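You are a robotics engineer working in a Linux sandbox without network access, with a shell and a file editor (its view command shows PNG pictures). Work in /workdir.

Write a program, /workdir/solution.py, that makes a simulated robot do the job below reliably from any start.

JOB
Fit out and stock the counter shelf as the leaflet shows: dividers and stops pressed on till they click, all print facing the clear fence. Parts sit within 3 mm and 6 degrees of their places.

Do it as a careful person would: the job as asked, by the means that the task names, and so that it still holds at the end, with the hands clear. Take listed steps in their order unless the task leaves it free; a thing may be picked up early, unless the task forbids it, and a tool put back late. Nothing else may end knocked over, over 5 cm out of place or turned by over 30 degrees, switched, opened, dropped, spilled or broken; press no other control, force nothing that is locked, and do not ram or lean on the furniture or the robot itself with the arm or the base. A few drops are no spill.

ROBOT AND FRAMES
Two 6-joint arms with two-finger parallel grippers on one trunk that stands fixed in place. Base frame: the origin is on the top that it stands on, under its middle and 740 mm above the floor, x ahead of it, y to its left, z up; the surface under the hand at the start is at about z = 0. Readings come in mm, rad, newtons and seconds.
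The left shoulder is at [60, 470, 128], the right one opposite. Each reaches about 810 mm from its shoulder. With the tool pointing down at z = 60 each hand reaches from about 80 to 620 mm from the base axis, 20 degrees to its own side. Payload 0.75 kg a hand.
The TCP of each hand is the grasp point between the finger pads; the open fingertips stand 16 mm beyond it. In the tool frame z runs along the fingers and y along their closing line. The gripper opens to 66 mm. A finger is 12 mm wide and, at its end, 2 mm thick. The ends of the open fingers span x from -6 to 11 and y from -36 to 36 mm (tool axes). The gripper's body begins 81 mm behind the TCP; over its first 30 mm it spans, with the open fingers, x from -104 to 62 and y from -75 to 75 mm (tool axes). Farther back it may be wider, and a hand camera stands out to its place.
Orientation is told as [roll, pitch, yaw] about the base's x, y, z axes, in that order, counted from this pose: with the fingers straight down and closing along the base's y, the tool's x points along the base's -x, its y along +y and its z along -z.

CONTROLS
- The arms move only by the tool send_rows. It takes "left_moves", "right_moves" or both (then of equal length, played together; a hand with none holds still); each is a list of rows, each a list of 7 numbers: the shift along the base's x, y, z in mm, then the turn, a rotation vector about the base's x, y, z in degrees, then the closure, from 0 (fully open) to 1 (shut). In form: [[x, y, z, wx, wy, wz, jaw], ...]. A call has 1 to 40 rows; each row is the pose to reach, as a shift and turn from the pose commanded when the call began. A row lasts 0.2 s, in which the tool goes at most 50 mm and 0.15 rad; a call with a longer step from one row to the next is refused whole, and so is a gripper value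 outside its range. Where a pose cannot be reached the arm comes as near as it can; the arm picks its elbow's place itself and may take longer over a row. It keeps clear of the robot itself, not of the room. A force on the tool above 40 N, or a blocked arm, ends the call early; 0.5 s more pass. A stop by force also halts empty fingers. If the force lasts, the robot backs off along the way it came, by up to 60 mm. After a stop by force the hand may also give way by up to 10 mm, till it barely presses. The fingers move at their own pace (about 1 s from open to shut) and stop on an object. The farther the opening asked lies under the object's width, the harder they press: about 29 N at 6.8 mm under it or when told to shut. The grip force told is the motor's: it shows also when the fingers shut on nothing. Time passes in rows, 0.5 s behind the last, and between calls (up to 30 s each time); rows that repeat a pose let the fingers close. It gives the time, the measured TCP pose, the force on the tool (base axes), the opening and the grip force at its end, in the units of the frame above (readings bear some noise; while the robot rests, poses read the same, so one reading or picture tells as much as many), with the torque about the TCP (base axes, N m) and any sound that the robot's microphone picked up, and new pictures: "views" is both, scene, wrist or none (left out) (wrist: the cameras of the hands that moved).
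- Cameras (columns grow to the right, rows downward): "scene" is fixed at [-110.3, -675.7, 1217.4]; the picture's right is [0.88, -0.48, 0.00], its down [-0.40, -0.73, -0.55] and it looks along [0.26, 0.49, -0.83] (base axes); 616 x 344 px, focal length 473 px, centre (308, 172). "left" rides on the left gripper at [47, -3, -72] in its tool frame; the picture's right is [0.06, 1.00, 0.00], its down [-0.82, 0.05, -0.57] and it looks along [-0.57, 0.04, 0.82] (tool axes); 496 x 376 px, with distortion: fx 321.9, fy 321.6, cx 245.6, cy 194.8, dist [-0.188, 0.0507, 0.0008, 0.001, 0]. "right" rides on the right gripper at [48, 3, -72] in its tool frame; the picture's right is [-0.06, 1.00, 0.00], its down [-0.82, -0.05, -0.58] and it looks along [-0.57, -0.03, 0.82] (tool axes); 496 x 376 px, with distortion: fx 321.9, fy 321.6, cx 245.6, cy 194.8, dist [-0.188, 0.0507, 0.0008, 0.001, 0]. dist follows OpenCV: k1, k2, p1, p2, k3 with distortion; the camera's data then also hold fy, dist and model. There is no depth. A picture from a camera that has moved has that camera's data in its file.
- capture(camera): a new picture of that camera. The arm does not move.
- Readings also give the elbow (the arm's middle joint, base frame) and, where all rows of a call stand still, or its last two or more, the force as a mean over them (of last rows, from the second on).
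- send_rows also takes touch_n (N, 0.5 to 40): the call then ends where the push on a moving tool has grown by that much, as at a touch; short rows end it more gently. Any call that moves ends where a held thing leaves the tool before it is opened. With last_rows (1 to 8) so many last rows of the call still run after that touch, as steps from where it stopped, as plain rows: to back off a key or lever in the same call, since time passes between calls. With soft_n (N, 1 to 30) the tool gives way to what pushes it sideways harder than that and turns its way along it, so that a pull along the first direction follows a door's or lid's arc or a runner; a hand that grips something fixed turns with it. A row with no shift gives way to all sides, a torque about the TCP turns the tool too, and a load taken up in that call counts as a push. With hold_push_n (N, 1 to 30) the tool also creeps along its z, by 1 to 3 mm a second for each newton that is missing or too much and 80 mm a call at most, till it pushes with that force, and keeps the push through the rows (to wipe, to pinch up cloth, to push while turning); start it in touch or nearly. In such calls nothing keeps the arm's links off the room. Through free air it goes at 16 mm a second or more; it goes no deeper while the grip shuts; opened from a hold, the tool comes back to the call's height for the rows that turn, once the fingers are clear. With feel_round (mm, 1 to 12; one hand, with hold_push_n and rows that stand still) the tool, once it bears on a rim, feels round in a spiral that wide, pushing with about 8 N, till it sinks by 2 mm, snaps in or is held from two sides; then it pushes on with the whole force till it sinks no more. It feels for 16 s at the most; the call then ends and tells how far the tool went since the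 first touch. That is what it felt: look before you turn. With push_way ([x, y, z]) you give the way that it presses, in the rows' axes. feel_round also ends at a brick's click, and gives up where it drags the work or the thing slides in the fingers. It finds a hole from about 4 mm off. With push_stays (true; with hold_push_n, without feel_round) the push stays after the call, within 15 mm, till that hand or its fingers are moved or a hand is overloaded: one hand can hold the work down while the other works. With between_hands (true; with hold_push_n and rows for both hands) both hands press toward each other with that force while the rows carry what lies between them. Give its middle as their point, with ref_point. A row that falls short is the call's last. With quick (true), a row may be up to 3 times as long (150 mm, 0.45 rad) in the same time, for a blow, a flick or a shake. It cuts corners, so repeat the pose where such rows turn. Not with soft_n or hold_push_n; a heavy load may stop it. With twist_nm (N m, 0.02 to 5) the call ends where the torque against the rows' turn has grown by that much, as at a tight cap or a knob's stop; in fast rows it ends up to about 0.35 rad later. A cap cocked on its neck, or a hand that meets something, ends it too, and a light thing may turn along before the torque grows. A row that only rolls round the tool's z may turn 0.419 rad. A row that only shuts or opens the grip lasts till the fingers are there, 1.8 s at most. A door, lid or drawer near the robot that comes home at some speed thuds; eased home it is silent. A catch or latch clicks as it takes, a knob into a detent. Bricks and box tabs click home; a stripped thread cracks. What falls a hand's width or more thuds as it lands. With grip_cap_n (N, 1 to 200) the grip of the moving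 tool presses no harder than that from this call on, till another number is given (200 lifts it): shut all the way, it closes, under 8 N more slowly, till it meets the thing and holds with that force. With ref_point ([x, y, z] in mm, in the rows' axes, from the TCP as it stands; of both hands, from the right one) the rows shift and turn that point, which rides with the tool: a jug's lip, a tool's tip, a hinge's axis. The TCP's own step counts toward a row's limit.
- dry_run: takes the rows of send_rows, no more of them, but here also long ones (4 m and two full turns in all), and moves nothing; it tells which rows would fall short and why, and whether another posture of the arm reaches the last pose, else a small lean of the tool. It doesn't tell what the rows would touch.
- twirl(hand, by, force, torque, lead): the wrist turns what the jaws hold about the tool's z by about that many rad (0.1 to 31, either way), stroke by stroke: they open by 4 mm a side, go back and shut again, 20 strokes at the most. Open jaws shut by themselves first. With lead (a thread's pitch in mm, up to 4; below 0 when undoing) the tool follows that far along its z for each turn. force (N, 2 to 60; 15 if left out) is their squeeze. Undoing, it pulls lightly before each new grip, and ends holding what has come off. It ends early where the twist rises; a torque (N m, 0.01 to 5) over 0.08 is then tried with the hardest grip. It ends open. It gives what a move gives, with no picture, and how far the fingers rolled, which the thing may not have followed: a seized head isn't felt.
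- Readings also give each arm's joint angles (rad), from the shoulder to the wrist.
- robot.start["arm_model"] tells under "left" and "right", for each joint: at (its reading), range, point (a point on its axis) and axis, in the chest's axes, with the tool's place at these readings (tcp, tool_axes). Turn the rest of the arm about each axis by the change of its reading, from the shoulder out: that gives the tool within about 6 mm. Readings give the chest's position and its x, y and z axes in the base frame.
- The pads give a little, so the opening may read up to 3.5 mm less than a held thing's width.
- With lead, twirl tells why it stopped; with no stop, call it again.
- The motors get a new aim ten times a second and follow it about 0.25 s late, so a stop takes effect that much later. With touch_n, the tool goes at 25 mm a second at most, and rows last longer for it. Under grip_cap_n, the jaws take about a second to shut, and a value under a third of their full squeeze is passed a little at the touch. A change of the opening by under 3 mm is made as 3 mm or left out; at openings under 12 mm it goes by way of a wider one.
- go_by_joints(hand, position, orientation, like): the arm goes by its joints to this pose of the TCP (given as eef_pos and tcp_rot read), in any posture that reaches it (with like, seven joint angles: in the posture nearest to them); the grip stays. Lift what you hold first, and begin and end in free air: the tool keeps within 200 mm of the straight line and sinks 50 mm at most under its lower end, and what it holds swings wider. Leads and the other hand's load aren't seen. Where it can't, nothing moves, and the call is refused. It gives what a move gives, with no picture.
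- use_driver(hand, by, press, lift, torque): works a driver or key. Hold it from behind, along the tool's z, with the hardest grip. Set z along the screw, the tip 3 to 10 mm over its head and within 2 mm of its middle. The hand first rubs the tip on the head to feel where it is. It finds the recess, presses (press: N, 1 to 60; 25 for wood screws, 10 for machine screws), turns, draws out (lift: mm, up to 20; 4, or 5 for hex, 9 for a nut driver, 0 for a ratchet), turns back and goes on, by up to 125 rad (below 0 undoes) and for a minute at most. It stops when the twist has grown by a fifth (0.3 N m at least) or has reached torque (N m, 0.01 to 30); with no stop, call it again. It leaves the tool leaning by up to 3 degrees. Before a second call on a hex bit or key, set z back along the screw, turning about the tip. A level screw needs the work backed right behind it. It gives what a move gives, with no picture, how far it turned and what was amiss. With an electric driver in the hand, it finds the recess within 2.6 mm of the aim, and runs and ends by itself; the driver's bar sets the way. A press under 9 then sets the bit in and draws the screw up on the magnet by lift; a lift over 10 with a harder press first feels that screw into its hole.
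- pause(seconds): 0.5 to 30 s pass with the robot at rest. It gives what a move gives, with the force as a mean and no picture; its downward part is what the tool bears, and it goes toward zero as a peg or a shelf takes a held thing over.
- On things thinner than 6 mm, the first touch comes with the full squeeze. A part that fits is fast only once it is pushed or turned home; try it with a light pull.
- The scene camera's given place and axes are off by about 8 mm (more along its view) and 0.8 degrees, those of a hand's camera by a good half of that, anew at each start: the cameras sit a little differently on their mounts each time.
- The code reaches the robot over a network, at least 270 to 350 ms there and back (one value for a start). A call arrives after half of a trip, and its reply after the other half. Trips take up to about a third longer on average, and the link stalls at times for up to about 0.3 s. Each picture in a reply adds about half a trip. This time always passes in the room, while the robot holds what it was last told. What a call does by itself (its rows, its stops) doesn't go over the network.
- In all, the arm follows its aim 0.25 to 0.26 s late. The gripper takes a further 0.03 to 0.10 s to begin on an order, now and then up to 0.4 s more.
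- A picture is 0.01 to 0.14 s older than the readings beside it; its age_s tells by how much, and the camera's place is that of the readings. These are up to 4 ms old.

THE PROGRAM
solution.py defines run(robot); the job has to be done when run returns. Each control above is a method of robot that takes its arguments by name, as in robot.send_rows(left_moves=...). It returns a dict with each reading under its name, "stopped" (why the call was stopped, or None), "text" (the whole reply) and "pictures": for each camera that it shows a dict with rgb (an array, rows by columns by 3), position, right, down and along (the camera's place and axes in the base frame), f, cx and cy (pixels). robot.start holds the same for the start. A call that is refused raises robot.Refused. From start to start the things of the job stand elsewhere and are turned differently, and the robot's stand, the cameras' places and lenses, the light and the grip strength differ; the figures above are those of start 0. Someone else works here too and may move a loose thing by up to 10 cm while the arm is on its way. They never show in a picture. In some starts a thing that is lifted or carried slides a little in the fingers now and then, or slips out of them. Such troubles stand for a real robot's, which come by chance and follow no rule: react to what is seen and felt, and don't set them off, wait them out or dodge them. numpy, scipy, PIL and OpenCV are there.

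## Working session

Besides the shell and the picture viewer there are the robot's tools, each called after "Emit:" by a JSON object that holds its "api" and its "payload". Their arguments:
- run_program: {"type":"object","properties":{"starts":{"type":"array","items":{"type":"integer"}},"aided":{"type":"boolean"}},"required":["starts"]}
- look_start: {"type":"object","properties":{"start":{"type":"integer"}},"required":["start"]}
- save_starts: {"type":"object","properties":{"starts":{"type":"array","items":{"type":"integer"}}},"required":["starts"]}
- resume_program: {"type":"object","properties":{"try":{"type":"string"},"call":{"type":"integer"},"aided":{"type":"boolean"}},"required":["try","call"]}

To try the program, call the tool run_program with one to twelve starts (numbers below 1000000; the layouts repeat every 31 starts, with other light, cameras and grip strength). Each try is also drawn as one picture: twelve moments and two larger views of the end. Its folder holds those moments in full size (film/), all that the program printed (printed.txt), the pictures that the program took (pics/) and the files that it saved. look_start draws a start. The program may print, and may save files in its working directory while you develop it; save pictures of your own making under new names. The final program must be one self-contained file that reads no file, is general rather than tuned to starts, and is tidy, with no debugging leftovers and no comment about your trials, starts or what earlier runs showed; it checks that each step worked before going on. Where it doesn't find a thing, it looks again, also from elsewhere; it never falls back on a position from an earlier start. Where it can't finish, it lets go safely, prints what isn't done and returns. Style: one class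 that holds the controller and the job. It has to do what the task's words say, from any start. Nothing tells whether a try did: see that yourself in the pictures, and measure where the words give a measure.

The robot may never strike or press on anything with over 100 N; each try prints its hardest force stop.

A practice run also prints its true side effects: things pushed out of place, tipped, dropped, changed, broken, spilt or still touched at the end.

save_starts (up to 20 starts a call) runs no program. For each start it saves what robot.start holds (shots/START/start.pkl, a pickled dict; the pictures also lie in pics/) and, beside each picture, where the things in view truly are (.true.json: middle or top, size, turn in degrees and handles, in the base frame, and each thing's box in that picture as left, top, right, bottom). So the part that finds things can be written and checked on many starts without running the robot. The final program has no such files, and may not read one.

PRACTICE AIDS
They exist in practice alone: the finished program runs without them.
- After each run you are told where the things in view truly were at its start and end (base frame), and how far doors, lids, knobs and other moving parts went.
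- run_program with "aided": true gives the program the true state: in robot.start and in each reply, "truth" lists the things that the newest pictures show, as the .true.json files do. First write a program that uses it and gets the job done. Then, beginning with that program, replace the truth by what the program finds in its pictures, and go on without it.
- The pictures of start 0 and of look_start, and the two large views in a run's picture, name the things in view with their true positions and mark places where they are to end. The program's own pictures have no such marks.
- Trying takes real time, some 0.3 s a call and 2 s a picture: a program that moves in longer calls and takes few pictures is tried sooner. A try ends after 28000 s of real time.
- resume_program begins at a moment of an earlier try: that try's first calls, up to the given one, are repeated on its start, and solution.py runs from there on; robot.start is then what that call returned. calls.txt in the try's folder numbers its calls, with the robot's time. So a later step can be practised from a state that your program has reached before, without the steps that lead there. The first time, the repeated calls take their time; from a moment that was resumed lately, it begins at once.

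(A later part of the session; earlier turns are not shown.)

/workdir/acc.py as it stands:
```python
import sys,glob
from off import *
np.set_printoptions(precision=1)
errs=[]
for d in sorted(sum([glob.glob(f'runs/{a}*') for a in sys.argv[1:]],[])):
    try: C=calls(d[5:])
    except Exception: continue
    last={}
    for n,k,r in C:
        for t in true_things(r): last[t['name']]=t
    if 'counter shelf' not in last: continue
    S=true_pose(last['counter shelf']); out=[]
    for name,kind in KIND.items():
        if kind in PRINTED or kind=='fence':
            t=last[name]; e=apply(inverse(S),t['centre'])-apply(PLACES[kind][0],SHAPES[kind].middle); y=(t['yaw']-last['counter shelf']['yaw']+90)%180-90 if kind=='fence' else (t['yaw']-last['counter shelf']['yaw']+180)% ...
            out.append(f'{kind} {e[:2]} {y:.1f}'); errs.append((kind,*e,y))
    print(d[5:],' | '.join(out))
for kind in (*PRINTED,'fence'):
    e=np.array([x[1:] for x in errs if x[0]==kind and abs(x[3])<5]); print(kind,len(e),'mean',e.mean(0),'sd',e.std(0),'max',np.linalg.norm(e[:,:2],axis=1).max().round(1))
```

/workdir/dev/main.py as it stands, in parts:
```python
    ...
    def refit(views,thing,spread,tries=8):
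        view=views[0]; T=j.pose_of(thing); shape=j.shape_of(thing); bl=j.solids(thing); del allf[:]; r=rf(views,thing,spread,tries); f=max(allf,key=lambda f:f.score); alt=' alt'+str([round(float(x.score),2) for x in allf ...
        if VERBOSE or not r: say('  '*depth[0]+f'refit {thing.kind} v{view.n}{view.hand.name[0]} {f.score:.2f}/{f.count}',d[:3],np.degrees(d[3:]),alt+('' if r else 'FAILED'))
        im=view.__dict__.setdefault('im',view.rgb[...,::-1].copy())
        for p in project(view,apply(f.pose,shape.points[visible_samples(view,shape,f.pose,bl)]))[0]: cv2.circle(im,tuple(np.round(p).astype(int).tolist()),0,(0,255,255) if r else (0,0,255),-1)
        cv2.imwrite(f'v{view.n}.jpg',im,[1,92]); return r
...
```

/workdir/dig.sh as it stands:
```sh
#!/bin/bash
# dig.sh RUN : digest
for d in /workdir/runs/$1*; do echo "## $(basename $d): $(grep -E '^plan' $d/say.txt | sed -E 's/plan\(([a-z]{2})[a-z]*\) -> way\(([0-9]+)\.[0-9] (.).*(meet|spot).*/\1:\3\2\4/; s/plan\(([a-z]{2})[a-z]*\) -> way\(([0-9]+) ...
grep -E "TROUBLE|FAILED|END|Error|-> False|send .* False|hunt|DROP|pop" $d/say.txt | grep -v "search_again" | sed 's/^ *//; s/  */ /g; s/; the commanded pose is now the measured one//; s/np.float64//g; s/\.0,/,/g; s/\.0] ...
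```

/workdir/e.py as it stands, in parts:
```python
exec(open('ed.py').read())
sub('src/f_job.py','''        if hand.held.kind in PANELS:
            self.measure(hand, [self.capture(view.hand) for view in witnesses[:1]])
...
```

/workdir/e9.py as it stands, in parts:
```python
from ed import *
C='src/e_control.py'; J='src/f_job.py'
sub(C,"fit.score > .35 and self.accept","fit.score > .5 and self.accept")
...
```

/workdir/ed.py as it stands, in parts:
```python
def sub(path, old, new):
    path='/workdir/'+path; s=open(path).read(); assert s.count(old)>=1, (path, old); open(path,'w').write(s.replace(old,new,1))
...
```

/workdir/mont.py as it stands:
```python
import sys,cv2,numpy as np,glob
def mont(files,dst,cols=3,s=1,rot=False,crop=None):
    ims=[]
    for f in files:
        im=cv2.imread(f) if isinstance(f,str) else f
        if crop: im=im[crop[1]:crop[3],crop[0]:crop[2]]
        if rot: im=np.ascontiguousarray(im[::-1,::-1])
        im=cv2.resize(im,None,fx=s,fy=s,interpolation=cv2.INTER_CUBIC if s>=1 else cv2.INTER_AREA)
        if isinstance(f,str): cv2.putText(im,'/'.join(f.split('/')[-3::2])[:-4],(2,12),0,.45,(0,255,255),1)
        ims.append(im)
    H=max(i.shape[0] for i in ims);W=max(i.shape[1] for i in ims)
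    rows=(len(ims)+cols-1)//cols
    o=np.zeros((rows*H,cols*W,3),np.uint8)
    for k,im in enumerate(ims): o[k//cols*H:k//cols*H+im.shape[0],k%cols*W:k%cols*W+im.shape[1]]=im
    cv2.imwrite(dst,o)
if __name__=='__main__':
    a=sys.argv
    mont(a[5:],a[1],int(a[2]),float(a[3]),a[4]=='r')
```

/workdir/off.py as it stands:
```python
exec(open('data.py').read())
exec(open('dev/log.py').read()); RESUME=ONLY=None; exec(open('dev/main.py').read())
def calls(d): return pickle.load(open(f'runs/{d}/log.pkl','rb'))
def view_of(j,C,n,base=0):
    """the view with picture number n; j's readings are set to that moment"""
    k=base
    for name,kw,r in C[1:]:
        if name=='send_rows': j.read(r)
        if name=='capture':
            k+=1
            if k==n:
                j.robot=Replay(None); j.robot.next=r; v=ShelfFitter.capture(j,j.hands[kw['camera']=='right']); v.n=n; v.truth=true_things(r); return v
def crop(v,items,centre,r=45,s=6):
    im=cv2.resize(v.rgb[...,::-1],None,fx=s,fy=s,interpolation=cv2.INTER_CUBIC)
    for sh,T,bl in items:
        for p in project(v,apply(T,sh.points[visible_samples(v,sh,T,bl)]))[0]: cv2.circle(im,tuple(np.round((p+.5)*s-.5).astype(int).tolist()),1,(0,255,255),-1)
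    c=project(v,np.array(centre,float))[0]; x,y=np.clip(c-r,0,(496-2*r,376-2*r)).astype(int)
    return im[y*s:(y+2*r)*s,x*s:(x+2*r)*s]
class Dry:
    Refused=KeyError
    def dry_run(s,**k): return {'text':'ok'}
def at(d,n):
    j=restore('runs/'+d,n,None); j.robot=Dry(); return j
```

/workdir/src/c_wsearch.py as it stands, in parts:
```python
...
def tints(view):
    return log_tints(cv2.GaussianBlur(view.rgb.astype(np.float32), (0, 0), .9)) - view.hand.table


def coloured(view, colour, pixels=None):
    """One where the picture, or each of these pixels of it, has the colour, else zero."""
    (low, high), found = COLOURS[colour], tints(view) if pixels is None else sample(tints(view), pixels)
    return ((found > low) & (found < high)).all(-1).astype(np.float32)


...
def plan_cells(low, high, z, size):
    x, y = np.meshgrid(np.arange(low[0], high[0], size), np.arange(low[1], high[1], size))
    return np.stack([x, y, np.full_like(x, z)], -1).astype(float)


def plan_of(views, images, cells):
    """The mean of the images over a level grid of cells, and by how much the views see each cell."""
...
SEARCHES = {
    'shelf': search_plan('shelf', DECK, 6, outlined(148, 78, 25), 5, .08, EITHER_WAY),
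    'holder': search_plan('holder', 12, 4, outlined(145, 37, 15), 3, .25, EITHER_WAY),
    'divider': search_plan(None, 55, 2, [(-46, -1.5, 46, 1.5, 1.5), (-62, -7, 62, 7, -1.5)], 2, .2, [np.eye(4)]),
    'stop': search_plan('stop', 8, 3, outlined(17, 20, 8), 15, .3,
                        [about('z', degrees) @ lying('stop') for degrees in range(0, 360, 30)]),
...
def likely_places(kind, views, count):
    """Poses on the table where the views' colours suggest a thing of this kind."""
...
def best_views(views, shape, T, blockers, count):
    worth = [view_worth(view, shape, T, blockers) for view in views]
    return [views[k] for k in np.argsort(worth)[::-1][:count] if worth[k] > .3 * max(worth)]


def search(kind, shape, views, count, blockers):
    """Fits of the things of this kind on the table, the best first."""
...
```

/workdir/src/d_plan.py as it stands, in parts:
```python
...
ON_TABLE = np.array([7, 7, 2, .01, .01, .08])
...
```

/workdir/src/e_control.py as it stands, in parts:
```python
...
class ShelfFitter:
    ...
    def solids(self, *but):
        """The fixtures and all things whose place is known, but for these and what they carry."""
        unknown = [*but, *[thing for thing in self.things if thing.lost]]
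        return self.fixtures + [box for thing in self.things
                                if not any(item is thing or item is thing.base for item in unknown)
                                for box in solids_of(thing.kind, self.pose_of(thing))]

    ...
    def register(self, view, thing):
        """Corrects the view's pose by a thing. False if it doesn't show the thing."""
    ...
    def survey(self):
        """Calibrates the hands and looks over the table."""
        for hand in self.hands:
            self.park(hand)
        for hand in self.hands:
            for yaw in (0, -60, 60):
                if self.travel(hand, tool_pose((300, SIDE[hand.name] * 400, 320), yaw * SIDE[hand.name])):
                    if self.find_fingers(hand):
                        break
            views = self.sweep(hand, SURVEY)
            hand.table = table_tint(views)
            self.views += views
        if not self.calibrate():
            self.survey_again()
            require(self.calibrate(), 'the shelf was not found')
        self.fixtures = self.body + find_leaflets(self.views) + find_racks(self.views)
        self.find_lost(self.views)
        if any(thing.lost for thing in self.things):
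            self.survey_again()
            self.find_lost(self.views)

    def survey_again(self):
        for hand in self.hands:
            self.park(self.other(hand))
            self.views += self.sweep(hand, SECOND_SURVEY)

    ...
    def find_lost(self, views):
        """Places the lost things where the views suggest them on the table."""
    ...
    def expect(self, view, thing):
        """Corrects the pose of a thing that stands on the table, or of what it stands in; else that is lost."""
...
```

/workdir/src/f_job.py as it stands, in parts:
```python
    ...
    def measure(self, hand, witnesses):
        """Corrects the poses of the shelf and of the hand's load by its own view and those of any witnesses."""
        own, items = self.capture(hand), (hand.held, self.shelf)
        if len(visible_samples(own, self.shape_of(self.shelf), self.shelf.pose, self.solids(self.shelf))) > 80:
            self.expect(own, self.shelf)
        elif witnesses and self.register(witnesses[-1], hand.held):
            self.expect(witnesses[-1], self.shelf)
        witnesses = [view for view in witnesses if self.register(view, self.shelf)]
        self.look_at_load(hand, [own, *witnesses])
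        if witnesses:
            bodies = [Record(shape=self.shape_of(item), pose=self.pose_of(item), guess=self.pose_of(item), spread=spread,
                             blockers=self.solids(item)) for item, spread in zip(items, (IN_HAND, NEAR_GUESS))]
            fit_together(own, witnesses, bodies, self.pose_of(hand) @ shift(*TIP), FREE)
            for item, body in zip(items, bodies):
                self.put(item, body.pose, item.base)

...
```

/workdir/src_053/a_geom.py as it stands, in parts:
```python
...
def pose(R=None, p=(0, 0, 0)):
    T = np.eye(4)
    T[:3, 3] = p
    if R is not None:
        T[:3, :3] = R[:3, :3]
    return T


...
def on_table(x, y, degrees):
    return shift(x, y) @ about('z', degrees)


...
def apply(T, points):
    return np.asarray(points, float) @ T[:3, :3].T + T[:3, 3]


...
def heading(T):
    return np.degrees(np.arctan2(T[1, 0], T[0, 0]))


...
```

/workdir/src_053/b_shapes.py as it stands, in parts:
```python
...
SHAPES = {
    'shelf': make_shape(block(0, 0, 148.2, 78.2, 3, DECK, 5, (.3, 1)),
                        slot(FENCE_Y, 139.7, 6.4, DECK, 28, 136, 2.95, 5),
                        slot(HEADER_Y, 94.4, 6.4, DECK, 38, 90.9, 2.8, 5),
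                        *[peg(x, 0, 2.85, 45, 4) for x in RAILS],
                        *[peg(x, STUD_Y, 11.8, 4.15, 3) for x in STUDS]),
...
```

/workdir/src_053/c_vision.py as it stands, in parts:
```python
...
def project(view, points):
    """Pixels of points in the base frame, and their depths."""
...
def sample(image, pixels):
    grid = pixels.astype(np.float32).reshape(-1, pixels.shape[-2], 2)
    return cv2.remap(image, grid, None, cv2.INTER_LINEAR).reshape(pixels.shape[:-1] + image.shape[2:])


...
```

```bash
cd /workdir; ./dig.sh 054 14 140; python3 acc.py 054 | tail -5; grep -h "^ *print " runs/054*/say.txt | awk '{print $3}' | sort -n | uniq -c | tr '\n' ' '
```

```text
## 054_start125: st:l8H st:l9H st:l14H di:l0 di:l20H di:l0 di:l0 fe:r10 bl:r0 re:r9S re:l0 gr:r6 he:r0 
END {} 858 158 1412.9 472 MB
## 054_start130: st:l8H st:l8H st:l8H di:l20H di:l0 di:l0 di:l0 fe:r10 gr:r0 bl:r0 re:r0 he:r0 re:r0 
register(view133 red) -> False 0.91/40
sits_right(red [ 89 -32 18] ) -> False [ 1.3 2.1 -0.4] true [ 89.8 -30.3 56. ] yaw 1 tilt 0
sits_right(red [ 89 -32 18] ) -> False [1.4 2. 0.2] true [ 89.8 -30.3 56. ] yaw 1 tilt 0
enter(right [ 89 -32 18] 0) -> False
register(view164 red) -> False 0.85/40
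END {} 792 171 1425.0 475 MB
## 054_start134: st:l8H st:l8H st:l8H di:r0 di:r0 di:l8S di:r0 di:l0 di:l0 fe:r10 gr:r0 re:r0 bl:r0 he:r1 
refit divider v72r 0.38/151 [ 0.2 -0.8 0.3] [-1.3 -0.9 -0.5] FAILED
TROUBLE the divider is not where it was
register(view73 shelf) -> False 0.79/43
hunt hunt73.pkl divider [397.3 25.9 0. ] 48s [([399, 24, 25], 0, (0.59), 698), ([399, 24, 25], 0, (0.59), 698), ([556, 12, 63], 124, (0.25),
END {} 744 158 1348.5 473 MB
## 054_start138: st:l8H st:l8H st:l9H di:l13S di:r3 di:l0 di:l0 di:l0 fe:r14H gr:r0 re:r0 bl:r11 he:r15H 
enter(right [89 1 18] 0) -> False
push_home(left [ 0 67 18] ) -> False
END {} 785 172 1411.0 476 MB
## 054_start139: st:l10H st:l8H st:l12H di:l2 di:l0 di:l0 di:l0 fe:r10 gr:r0 bl:r1 re:r6 he:r15H 
refit stop v68l 0.32/90 [0.3 1.5 1.9] [-0.9 0.5 0.8] FAILED
refit divider v81l 0.38/61 [-0.3 -0.1 0.5] [-0.2 0.2 0.7] FAILED
refit divider v91l 0.36/58 [-0.2 -0.1 0. ] [-0.2 0.4 0.6] FAILED
refit divider v91l 0.39/62 [-0.1 -1. -0.2] [-3.7 0.4 0.8] FAILED
enter(right [ 0 -64 18] 0) -> False
push_home(left [ 0 67 18] ) -> False
enter(left [ 0 67 18] -1) -> False
END {} 903 171 1488.8 474 MB
## 054_start140: st:l8H st:l8H st:l9H di:l0 di:l20H di:l0 di:l0 fe:r14H gr:r2 bl:r0 re:r1 re:r6 re:r5 re:r8S re:r0 he:r0 
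refit red v129r 0.16/189 [-1.1 7.3 0.5] [-0.2 0.1 4.1] alt[0.16, 0.13]FAILED
TROUBLE the red is not where it was
register(view130 shelf) -> False 0.00/0
hunt hunt130.pkl red [ 273. -339.4 0. ] 40s [([181, -376, 43], 85, (0.28), 341), ([167, -343, 50], 27, (0.21), 357), ([168, -350, 50], 18, (
TROUBLE a red was not found
register(view134 shelf) -> False 0.00/0
register(view135 shelf) -> False 0.00/0
hunt hunt133.pkl red [ 340.1 -372.1 0. ] 39s [([177, -309, 39], 0, (0.85), 123), ([177, -309, 39], 0, (0.85), 123), ([172, -312, 33], 89, (0
send right False stopped in row 5 (right hand): the held thing left the tool None [ 0.5 -0.2 -1.2] #688
TROUBLE the red was not lifted
register(view140 shelf) -> False 0.00/0
hunt hunt140.pkl red [ 180.7 -307.8 0. ] 29s [([178, -311, 39], 0, (0.58), 465), ([178, -311, 39], 0, (0.58), 466), ([63, -69, 75], 86, (0.3
refit shelf v150l 0.28/664 [-3.6 8.4 4.3] [-0. -0. 5.4] FAILED
TROUBLE the shelf is not where it was
## 054_start141: st:l8H st:l8H st:l8H di:l8S di:r0 di:l8S di:r0 di:l0 di:l0 fe:r14H gr:r0 re:r0 bl:l12S bl:r0 he:r0 
END {} 760 163 1453.3 474 MB
## 054_start142: st:l8H st:l8H st:l8H di:l20H di:l0 di:l0 di:l2 fe:r10 gr:r0 bl:r0 re:r0 he:r0 
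refit red v49r 0.19/189 [ 0.6 -3.2 -1.4] [-89.6 5.8 -2.5] alt[0.18, 0.19]FAILED
refit red v70r 0.16/189 [ 1. -4.3 -2.4] [ 0.2 0.2 -4.2] alt[0.16, 0.15]FAILED
enter(right [-79 1 18] 0) -> False
TROUBLE a red was not found
END {} 908 225 1658.8 474 MB
## 054_start143: st:l8H st:l8H st:l8H di:l2 di:l3 di:l0 di:l0 fe:r10 gr:r0 bl:r0 re:r0 he:r15H 
push_home(right [-79 -33 18] ) -> False
END {} 695 162 1313.9 475 MB
## 054_start144: st:r8S st:l8H st:l8H st:l8H di:l8S di:r0 di:l0 di:l3 di:l16 fe:r10 gr:r0 bl:r0 re:r0 he:r0 
enter(right [133 0 18] 0) -> False
enter(right [-79 -33 18] 0) -> False
END {} 749 160 1388.1 473 MB
## 054_start145: st:l8H st:l8H st:r24S st:l0 st:l8H di:l20H di:l0 di:l0 di:l0 fe:r14H gr:r4 bl:r0 re:r1 he:r0 
TROUBLE the right hand has not got through
refit divider v88l 0.37/246 [-1.6 4.3 -3.9] [9.9 4.2 0.6] FAILED
END {} 826 161 1382.9 474 MB
## 054_start146: st:l8H st:l9H st:l10H di:l8S di:r0 di:l8S di:r0 di:l0 di:l0 fe:r41H fe:l12H gr:r10S gr:l2 bl:r0 re:r5 he:r0 
refit stop v69r 0.27/93 [-0.3 -0.8 0.4] [-0.7 -0.3 -0.1] FAILED
enter(right [ 89 -32 18] 0) -> False
END {} 840 170 1557.0 472 MB
green 12 mean [ 0.3  0.   0.1 -0.1] sd [0.7 0.5 0.  0.3] max 1.7
blue 12 mean [-0.2  0.3  0.1 -0.2] sd [0.8 0.8 0.  0.6] max 2.3
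red 12 mean [-0.1  0.1  0.6 -0.1] sd [0.7 0.9 0.  0.6] max 2.0
header 12 mean [ 0.  -0.8  0.5 -0.1] sd [0.6 0.4 0.  0.3] max 1.7
fence 12 mean [-0.2  0.2 -0.  -0.1] sd [0.7 0.4 0.  0.3] max 1.4
     13 -0.50      28 0.00       1 0.23       1 0.26       7 0.28       4 0.29       9 0.30       4 0.31       7 0.32      12 0.33       5 0.34       4 0.35       8 0.36       2 0.37       5 0.39       2 0.40       2 0.41       2 0.42       1 0.44       2 0.45       4 0.49      64 0.50       1 1.00 
```

```bash
cd /workdir; grep -n -E "red|shelf" runs/054_start140/say.txt | sed -n '/v129r/,$p' | cut -c1-190 | sed -n 14,60p; echo; grep -n red runs/054_start142/say.txt | head -12 | cut -c1-200; python3 mont.py v/m.png 3 1 0 runs/054_start140/v150.jpg runs/054_start140/v15[1-9].jpg runs/054_start142/v49.jpg runs/054_start142/v70.jpg
```

```text
324:    hunt hunt133.pkl red [ 340.1 -372.1    0. ] 39s [([177.0, -309.0, 39.0], 0, np.float64(0.85), 123), ([177.0, -309.0, 39.0], 0, np.float64(0.85), 123), ([172.0, -312.0, 33.0], 89, np.
325:    refit red v136r 0.88/189 [2.3 1.6 0.5] [ 0.3  0.3 -0.1]  alt[0.88, 0.72]
327:== red #642
328:  read_print(red) #642 t1206 r905
329:    refit red v137r 0.93/149 [ 1.2 -0.2  0.6] [-0.2  0.   0.4]  alt[0.93, 0.78]
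330:    print red 0.50
331:plan(red) -> way(1.6 rightg(x0 c0.4) > rightg(x0 c0.4))
332:pick_up(right red g(x0 c0.4)) #676 t1209 r924
333:  refit red v138r 0.98/56 [-1.  -2.   0.3] [-0.  -0.2 -0. ] 
334:  refit red v139r 0.99/58 [ 0.1 -0.3 -0.2] [ 0. -0.  0.] 
335:  send right False stopped in row 5 (right hand): the held thing left the tool; the commanded pose is now the measured one None [ 0.5 -0.2 -1.2]  #688
336:  TROUBLE the red was not lifted
338:  search_again(red) #688 t1242 r931
339:    register(view140 shelf) -> False 0.00/0
340:    register(view141 shelf) -> True 0.74/308
341:    register(view142 shelf) -> True 0.73/935
342:    hunt hunt140.pkl red [ 180.7 -307.8    0. ] 29s [([178.0, -311.0, 39.0], 0, np.float64(0.58), 465), ([178.0, -311.0, 39.0], 0, np.float64(0.58), 466), ([63.0, -69.0, 75.0], 86, np.fl
343:    refit red v143r 0.88/189 [1.5 0.8 0.1] [ 0.5 -0.6 -0.5]  alt[0.88, 0.85]
345:== red #697
346:  read_print(red) #697 t1275 r974
347:    refit red v144r 0.95/149 [0.8 0.5 0.5] [-0.2  0.5  0.1]  alt[0.95, 0.79]
348:    print red 0.50
349:plan(red) -> way(6.6 rightg(x0 c0.4) > rightg(x0 c0.4))
350:pick_up(right red g(x0 c0.4)) #731 t1279 r990
351:  refit red v145r 0.99/56 [-1.3 -2.2  0.7] [-0.  -0.1 -0.1] 
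352:  refit red v146r 0.99/58 [ 0.2  0.  -0.4] [ 0.1 -0.1  0. ] 
354:  refit red v147r 0.89/69 [-0.5 -0.5  0.3] [ 0.2 -0.3 -0.1] 
357:  register(view148 red) -> True 0.79/90
358:  refit shelf v148l 0.62/689 [-0.2  2.6  0.6] [ 0.7 -0.3  0.4] 
359:  register(view148 shelf) -> True 0.62/689
360:  refit red v149r 0.86/163 [ 0. -0.  0.] [-0.1 -0.1 -0. ] 
368:    register(view150 red) -> True 0.80/62
369:    refit shelf v150l 0.28/664 [-3.6  8.4  4.3] [-0.  -0.   5.4] FAILED
370:    TROUBLE the shelf is not where it was
372:  search_again(shelf) #761 t1342 r1021
373:    hunt hunt152.pkl shelf [269.5   4.    0. ] 9s [([253.0, -22.0, 20.0], 0, np.float64(0.2), 4248)] TRUE [([262.0, 4.0, 19.0], 0)]
375:== red #767
376:  TROUBLE the shelf was not found
378:  search_again(shelf) #769 t1363 r1040
379:    hunt hunt155.pkl shelf [301.1  -5.2   0. ] 7s [([266.0, 2.0, 22.0], 0, np.float64(0.57), 4101)] TRUE [([262.0, 4.0, 19.0], 0)]
380:    refit shelf v158l 0.69/1305 [ 2.3  0.1 -1.6] [-0.1 -0.1  0.2] 
382:== red #777
383:plan(red) -> way(5.1 rightg(x-1 c0.0) > rightg(x-1 c0.0))
385:  refit red v159r 0.79/66 [ 0.7  0.4 -5.5] [ 0.8 -0.5 -0.6] 
388:  register(view160 red) -> True 0.81/96
389:  refit shelf v160l 0.34/696 [0.4 9.6 6.4] [-0.1 -0.5  1.7] FAILED
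390:  TROUBLE the shelf is not where it was

12:  refit red v49r 0.19/189 [ 0.6 -3.2 -1.4] [-89.6   5.8  -2.5]  alt[0.18, 0.19]FAILED
13:  refit red v70r 0.16/189 [ 1.  -4.3 -2.4] [ 0.2  0.2 -4.2]  alt[0.16, 0.15]FAILED
311:== red #675
312:  TROUBLE a red was not found
314:  search_again(red) #675 t1219 r832
315:    refit red v196r 0.92/189 [ 1.7 -0.8  0.6] [-0.2  0.3  0.2]  alt[0.92, 0.71]
316:== red #774
317:  read_print(red) #774 t1456 r907
318:    refit red v197r 0.88/149 [0.3 0.8 0.4] [ 0.3  0.  -0.5]  alt[0.88, 0.7]
319:    print red -0.50
320:plan(red) -> way(0.0 rightg(x0 c0.0) > rightg(x0 c0.0))
321:pick_up(right red g(x0 c0.0)) #811 t1459 r929
```

View /workdir/v/m.png

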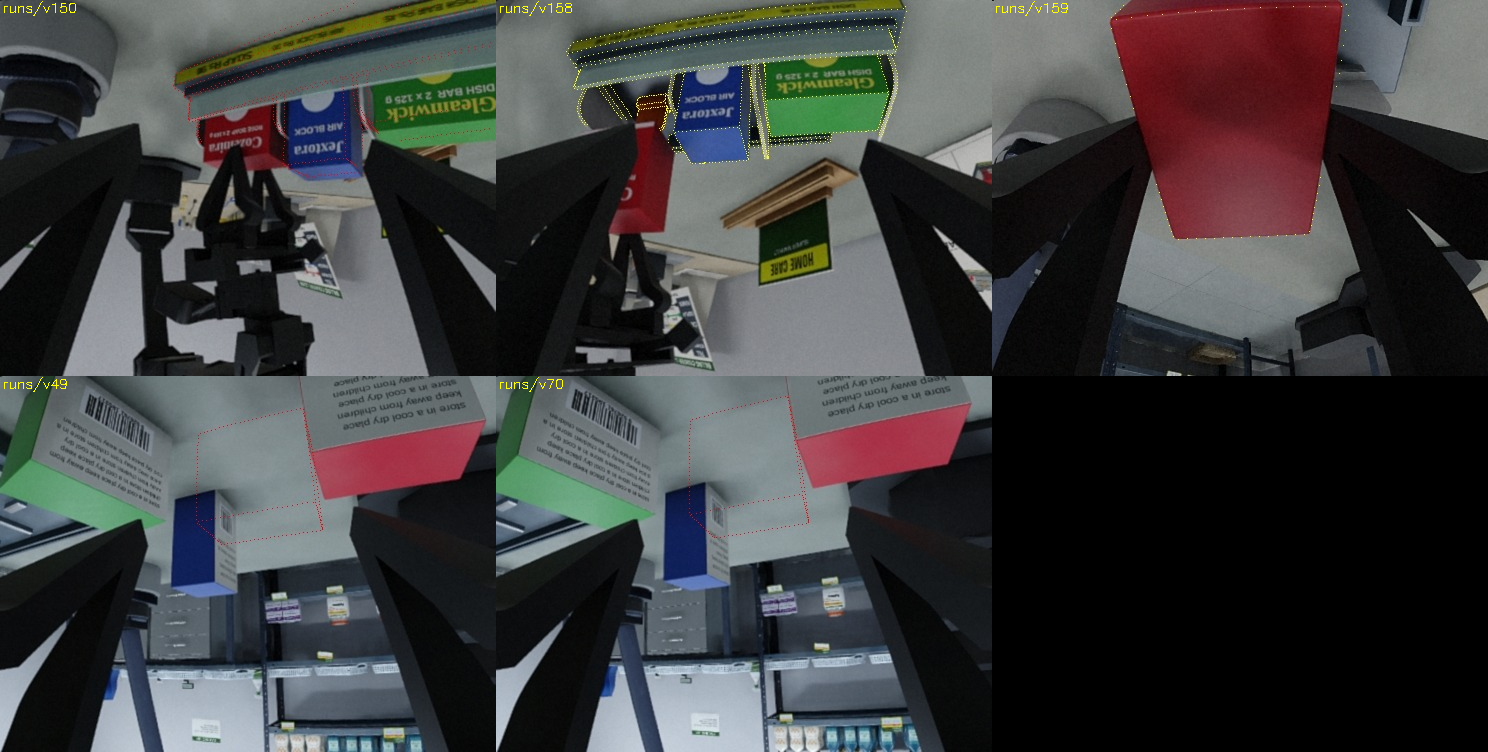

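```bash
cd /workdir; python3 - <<'E'
from ed import *
sub('src/f_job.py',"""        elif witnesses and self.register(witnesses[-1], hand.held):
            self.expect(witnesses[-1], self.shelf)
""","""        elif witnesses and self.register(aligned := Record(**vars(witnesses[-1])), hand.held):
            if self.refit([aligned], self.shelf, ON_TABLE):
                witnesses[-1].pose = aligned.pose
            else:
                self.expect(witnesses[-1], self.shelf)
""")
E
cat > q9.py <<'E'
from off import *
d=sys.argv[1]; kind=sys.argv[2]
st=sorted(int(f.split('state')[-1][:-4]) for f in glob.glob(f'runs/{d}/state*.pkl'))[0]
j=at(d,st); V=j.views; print(len(V))
print([(round(s,2),T[:2,3].round(),round(heading(T))) for s,T in likely_places(kind,V,5)])
for f in search(kind,SHAPES[kind],V,3,j.solids()): print(f.pose[:3,3],heading(f.pose),f.score,f.likeness,f.count)
spec=SEARCHES[kind]; cells=plan_cells((50,-500),(500,0),spec.height,2)
plan,seen=plan_of(V,[coloured(v,spec.colour) for v in V],cells)
rgb=np.dstack([plan_of(V,[v.rgb[...,c].astype(np.float32) for v in V],cells)[0] for c in (2,1,0)])
cv2.imwrite('v/m.png',cv2.resize(np.hstack([np.dstack([plan*255]*3),rgb]).astype(np.uint8),None,fx=2,fy=2))
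T=on_table(*map(float,sys.argv[3:6])); near=best_views(V,SHAPES[kind],T,[],6)
print([np.round(np.median(sample(tints(v),project(v,apply(T,[(x,y,SHAPES[kind].high[2]) for x in (-10,0,10) for y in (-10,0,10)]))[0]),0),2).tolist() for v in near])
E
python3 q9.py 054_start142 red 215 -302 -92
```

```text
56
[(0.59, array([ 206., -303.]), 90)]
[ 208.3 -301.9    1.7] 87.1486885697988 0.43931400473410703 0.5894203186035156 680
[[1.2100000381469727, 0.27000001072883606, -0.5199999809265137], [0.009999999776482582, 0.0, 0.0], [0.009999999776482582, 0.009999999776482582, -0.20000000298023224], [0.699999988079071, 0.12999999523162842, -0.17000000178813934], [1.0099999904632568, 0.23000000417232513, -0.38999998569488525], [0.8100000023841858, 0.15000000596046448, -0.23000000417232513]]
```

View /workdir/v/m.png

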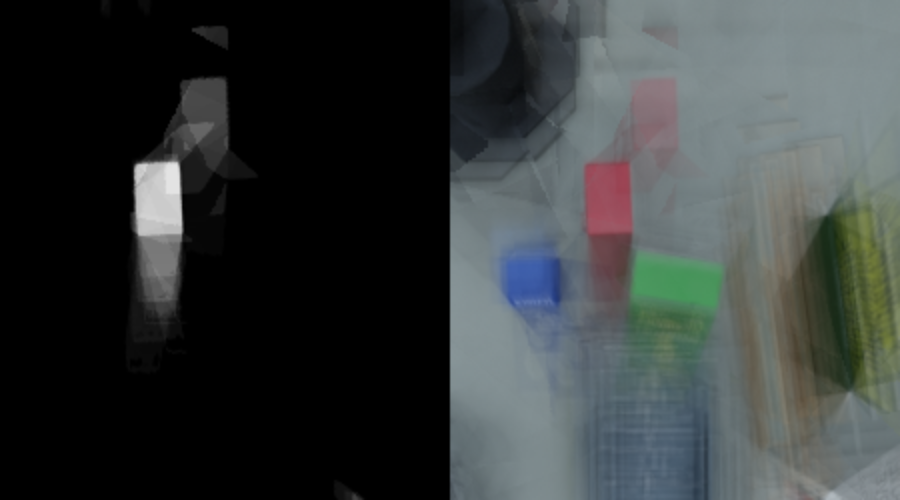

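```bash
cd /workdir; python3 - <<'E'
from ed import *
sub('src/e_control.py',"""            self.survey_again()
            self.find_lost(self.views)
""","""            count = len(self.views)
            self.survey_again()
            self.find_lost(self.views)
            self.find_lost(self.views[count:])
""")
E
./mk.sh None None; grep -B3 -A12 "has not got" runs/054_start145/say.txt | cut -c1-170; grep -A8 "== fence" runs/054_start146/say.txt | cut -c1-150
```

```text
2515 lines
  refit stop v60r 0.68/106 [ 0.6 -2.9  0.4] [ 0.7  0.5 -0.2] 
  refit stop v61r 0.66/110 [ 0.1 -0.3 -0.2] [0.1 0.8 1.7] 
insert(right [-79   1  18]) #209 t414 r310
  TROUBLE the right hand has not got through
recover() #209 t414 r310
== stop #209
plan(stop) -> way(24.9 rightg(x1 c0.0) spot[270 -90   0])
set_down(right [270 -90   0]) #209 t414 r314
  refit stop v62r 0.61/94 [-0.1 -0.2 -0.2] [-0.7 -1.1 -0.2] 
== stop #216
plan(stop) -> way(0.9 leftg(x0 c0.4) > leftg(x0 c0.4))
pick_up(left stop g(x0 c0.4)) #216 t429 r323
  refit stop v63l 0.61/182 [-0.5  0.3  2.9] [-0.3  0.1 -0.4] 
  refit stop v64l 0.59/161 [0.4 0.2 0.9] [-0.2  0.1  0.3] 
insert(left [-79   1  18]) #229 t454 r330
  refit shelf v65l 0.68/336 [-0.1 -0.1 -0.5] [0.2 0.3 0. ] 
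== fence #426
plan(fence) -> way(41.0 rightg(x85 c5.3) > leftg(x-30 c0.6) meet)
pick_up(right fence g(x85 c5.3)) #442 t874 r584
  refit holder v98r 0.77/192 [0.4 0.6 1. ] [0.1 0.1 0.2] 
  refit fence v98r 0.66/62 [ 0.1 -0.1 -0.8] [ 0.   0.  -0.2] 
  refit holder v99r 0.79/166 [ 0.3 -0.3 -0. ] [-0.1  0.   0.1] 
  refit fence v99r 0.79/59 [ 0.2 -0.2 -0.7] [ 0.   0.  -0.1] 
hand_over(right ?) #456 t916 r594
  refit fence v100r 0.70/34 [ 0.3 -0.1 -0.5] [-0.1 -0.  -0.2] 
--
== fence #477
plan(fence) -> way(12.6 leftg(x-30 c0.0) > rightg(x85 c4.6) meet)
hand_over(left ?) #477 t963 r625
  refit fence v104l 0.62/42 [ 0.2 -0.   0.1] [-0.1 -0.6  0.1] 
  register(view105 shelf) -> True 0.74/475
  refit fence v105r 0.51/244 [ 0.1  5.7 -0.5] [-0.5  1.5  0.3] 
  panel [-132.9   90.7  133.5] tilt 3.1 true [-131.    91.3  135. ] yaw 3 tilt 3
  refit fence v106r 0.88/91 [-0.4 -1.2  0.5] [-0.3 -1.2 -0.2] 
  refit fence v107r 0.93/45 [ 0.7 -0.3  0.1] [-0.1 -0.1 -0.1] 
```

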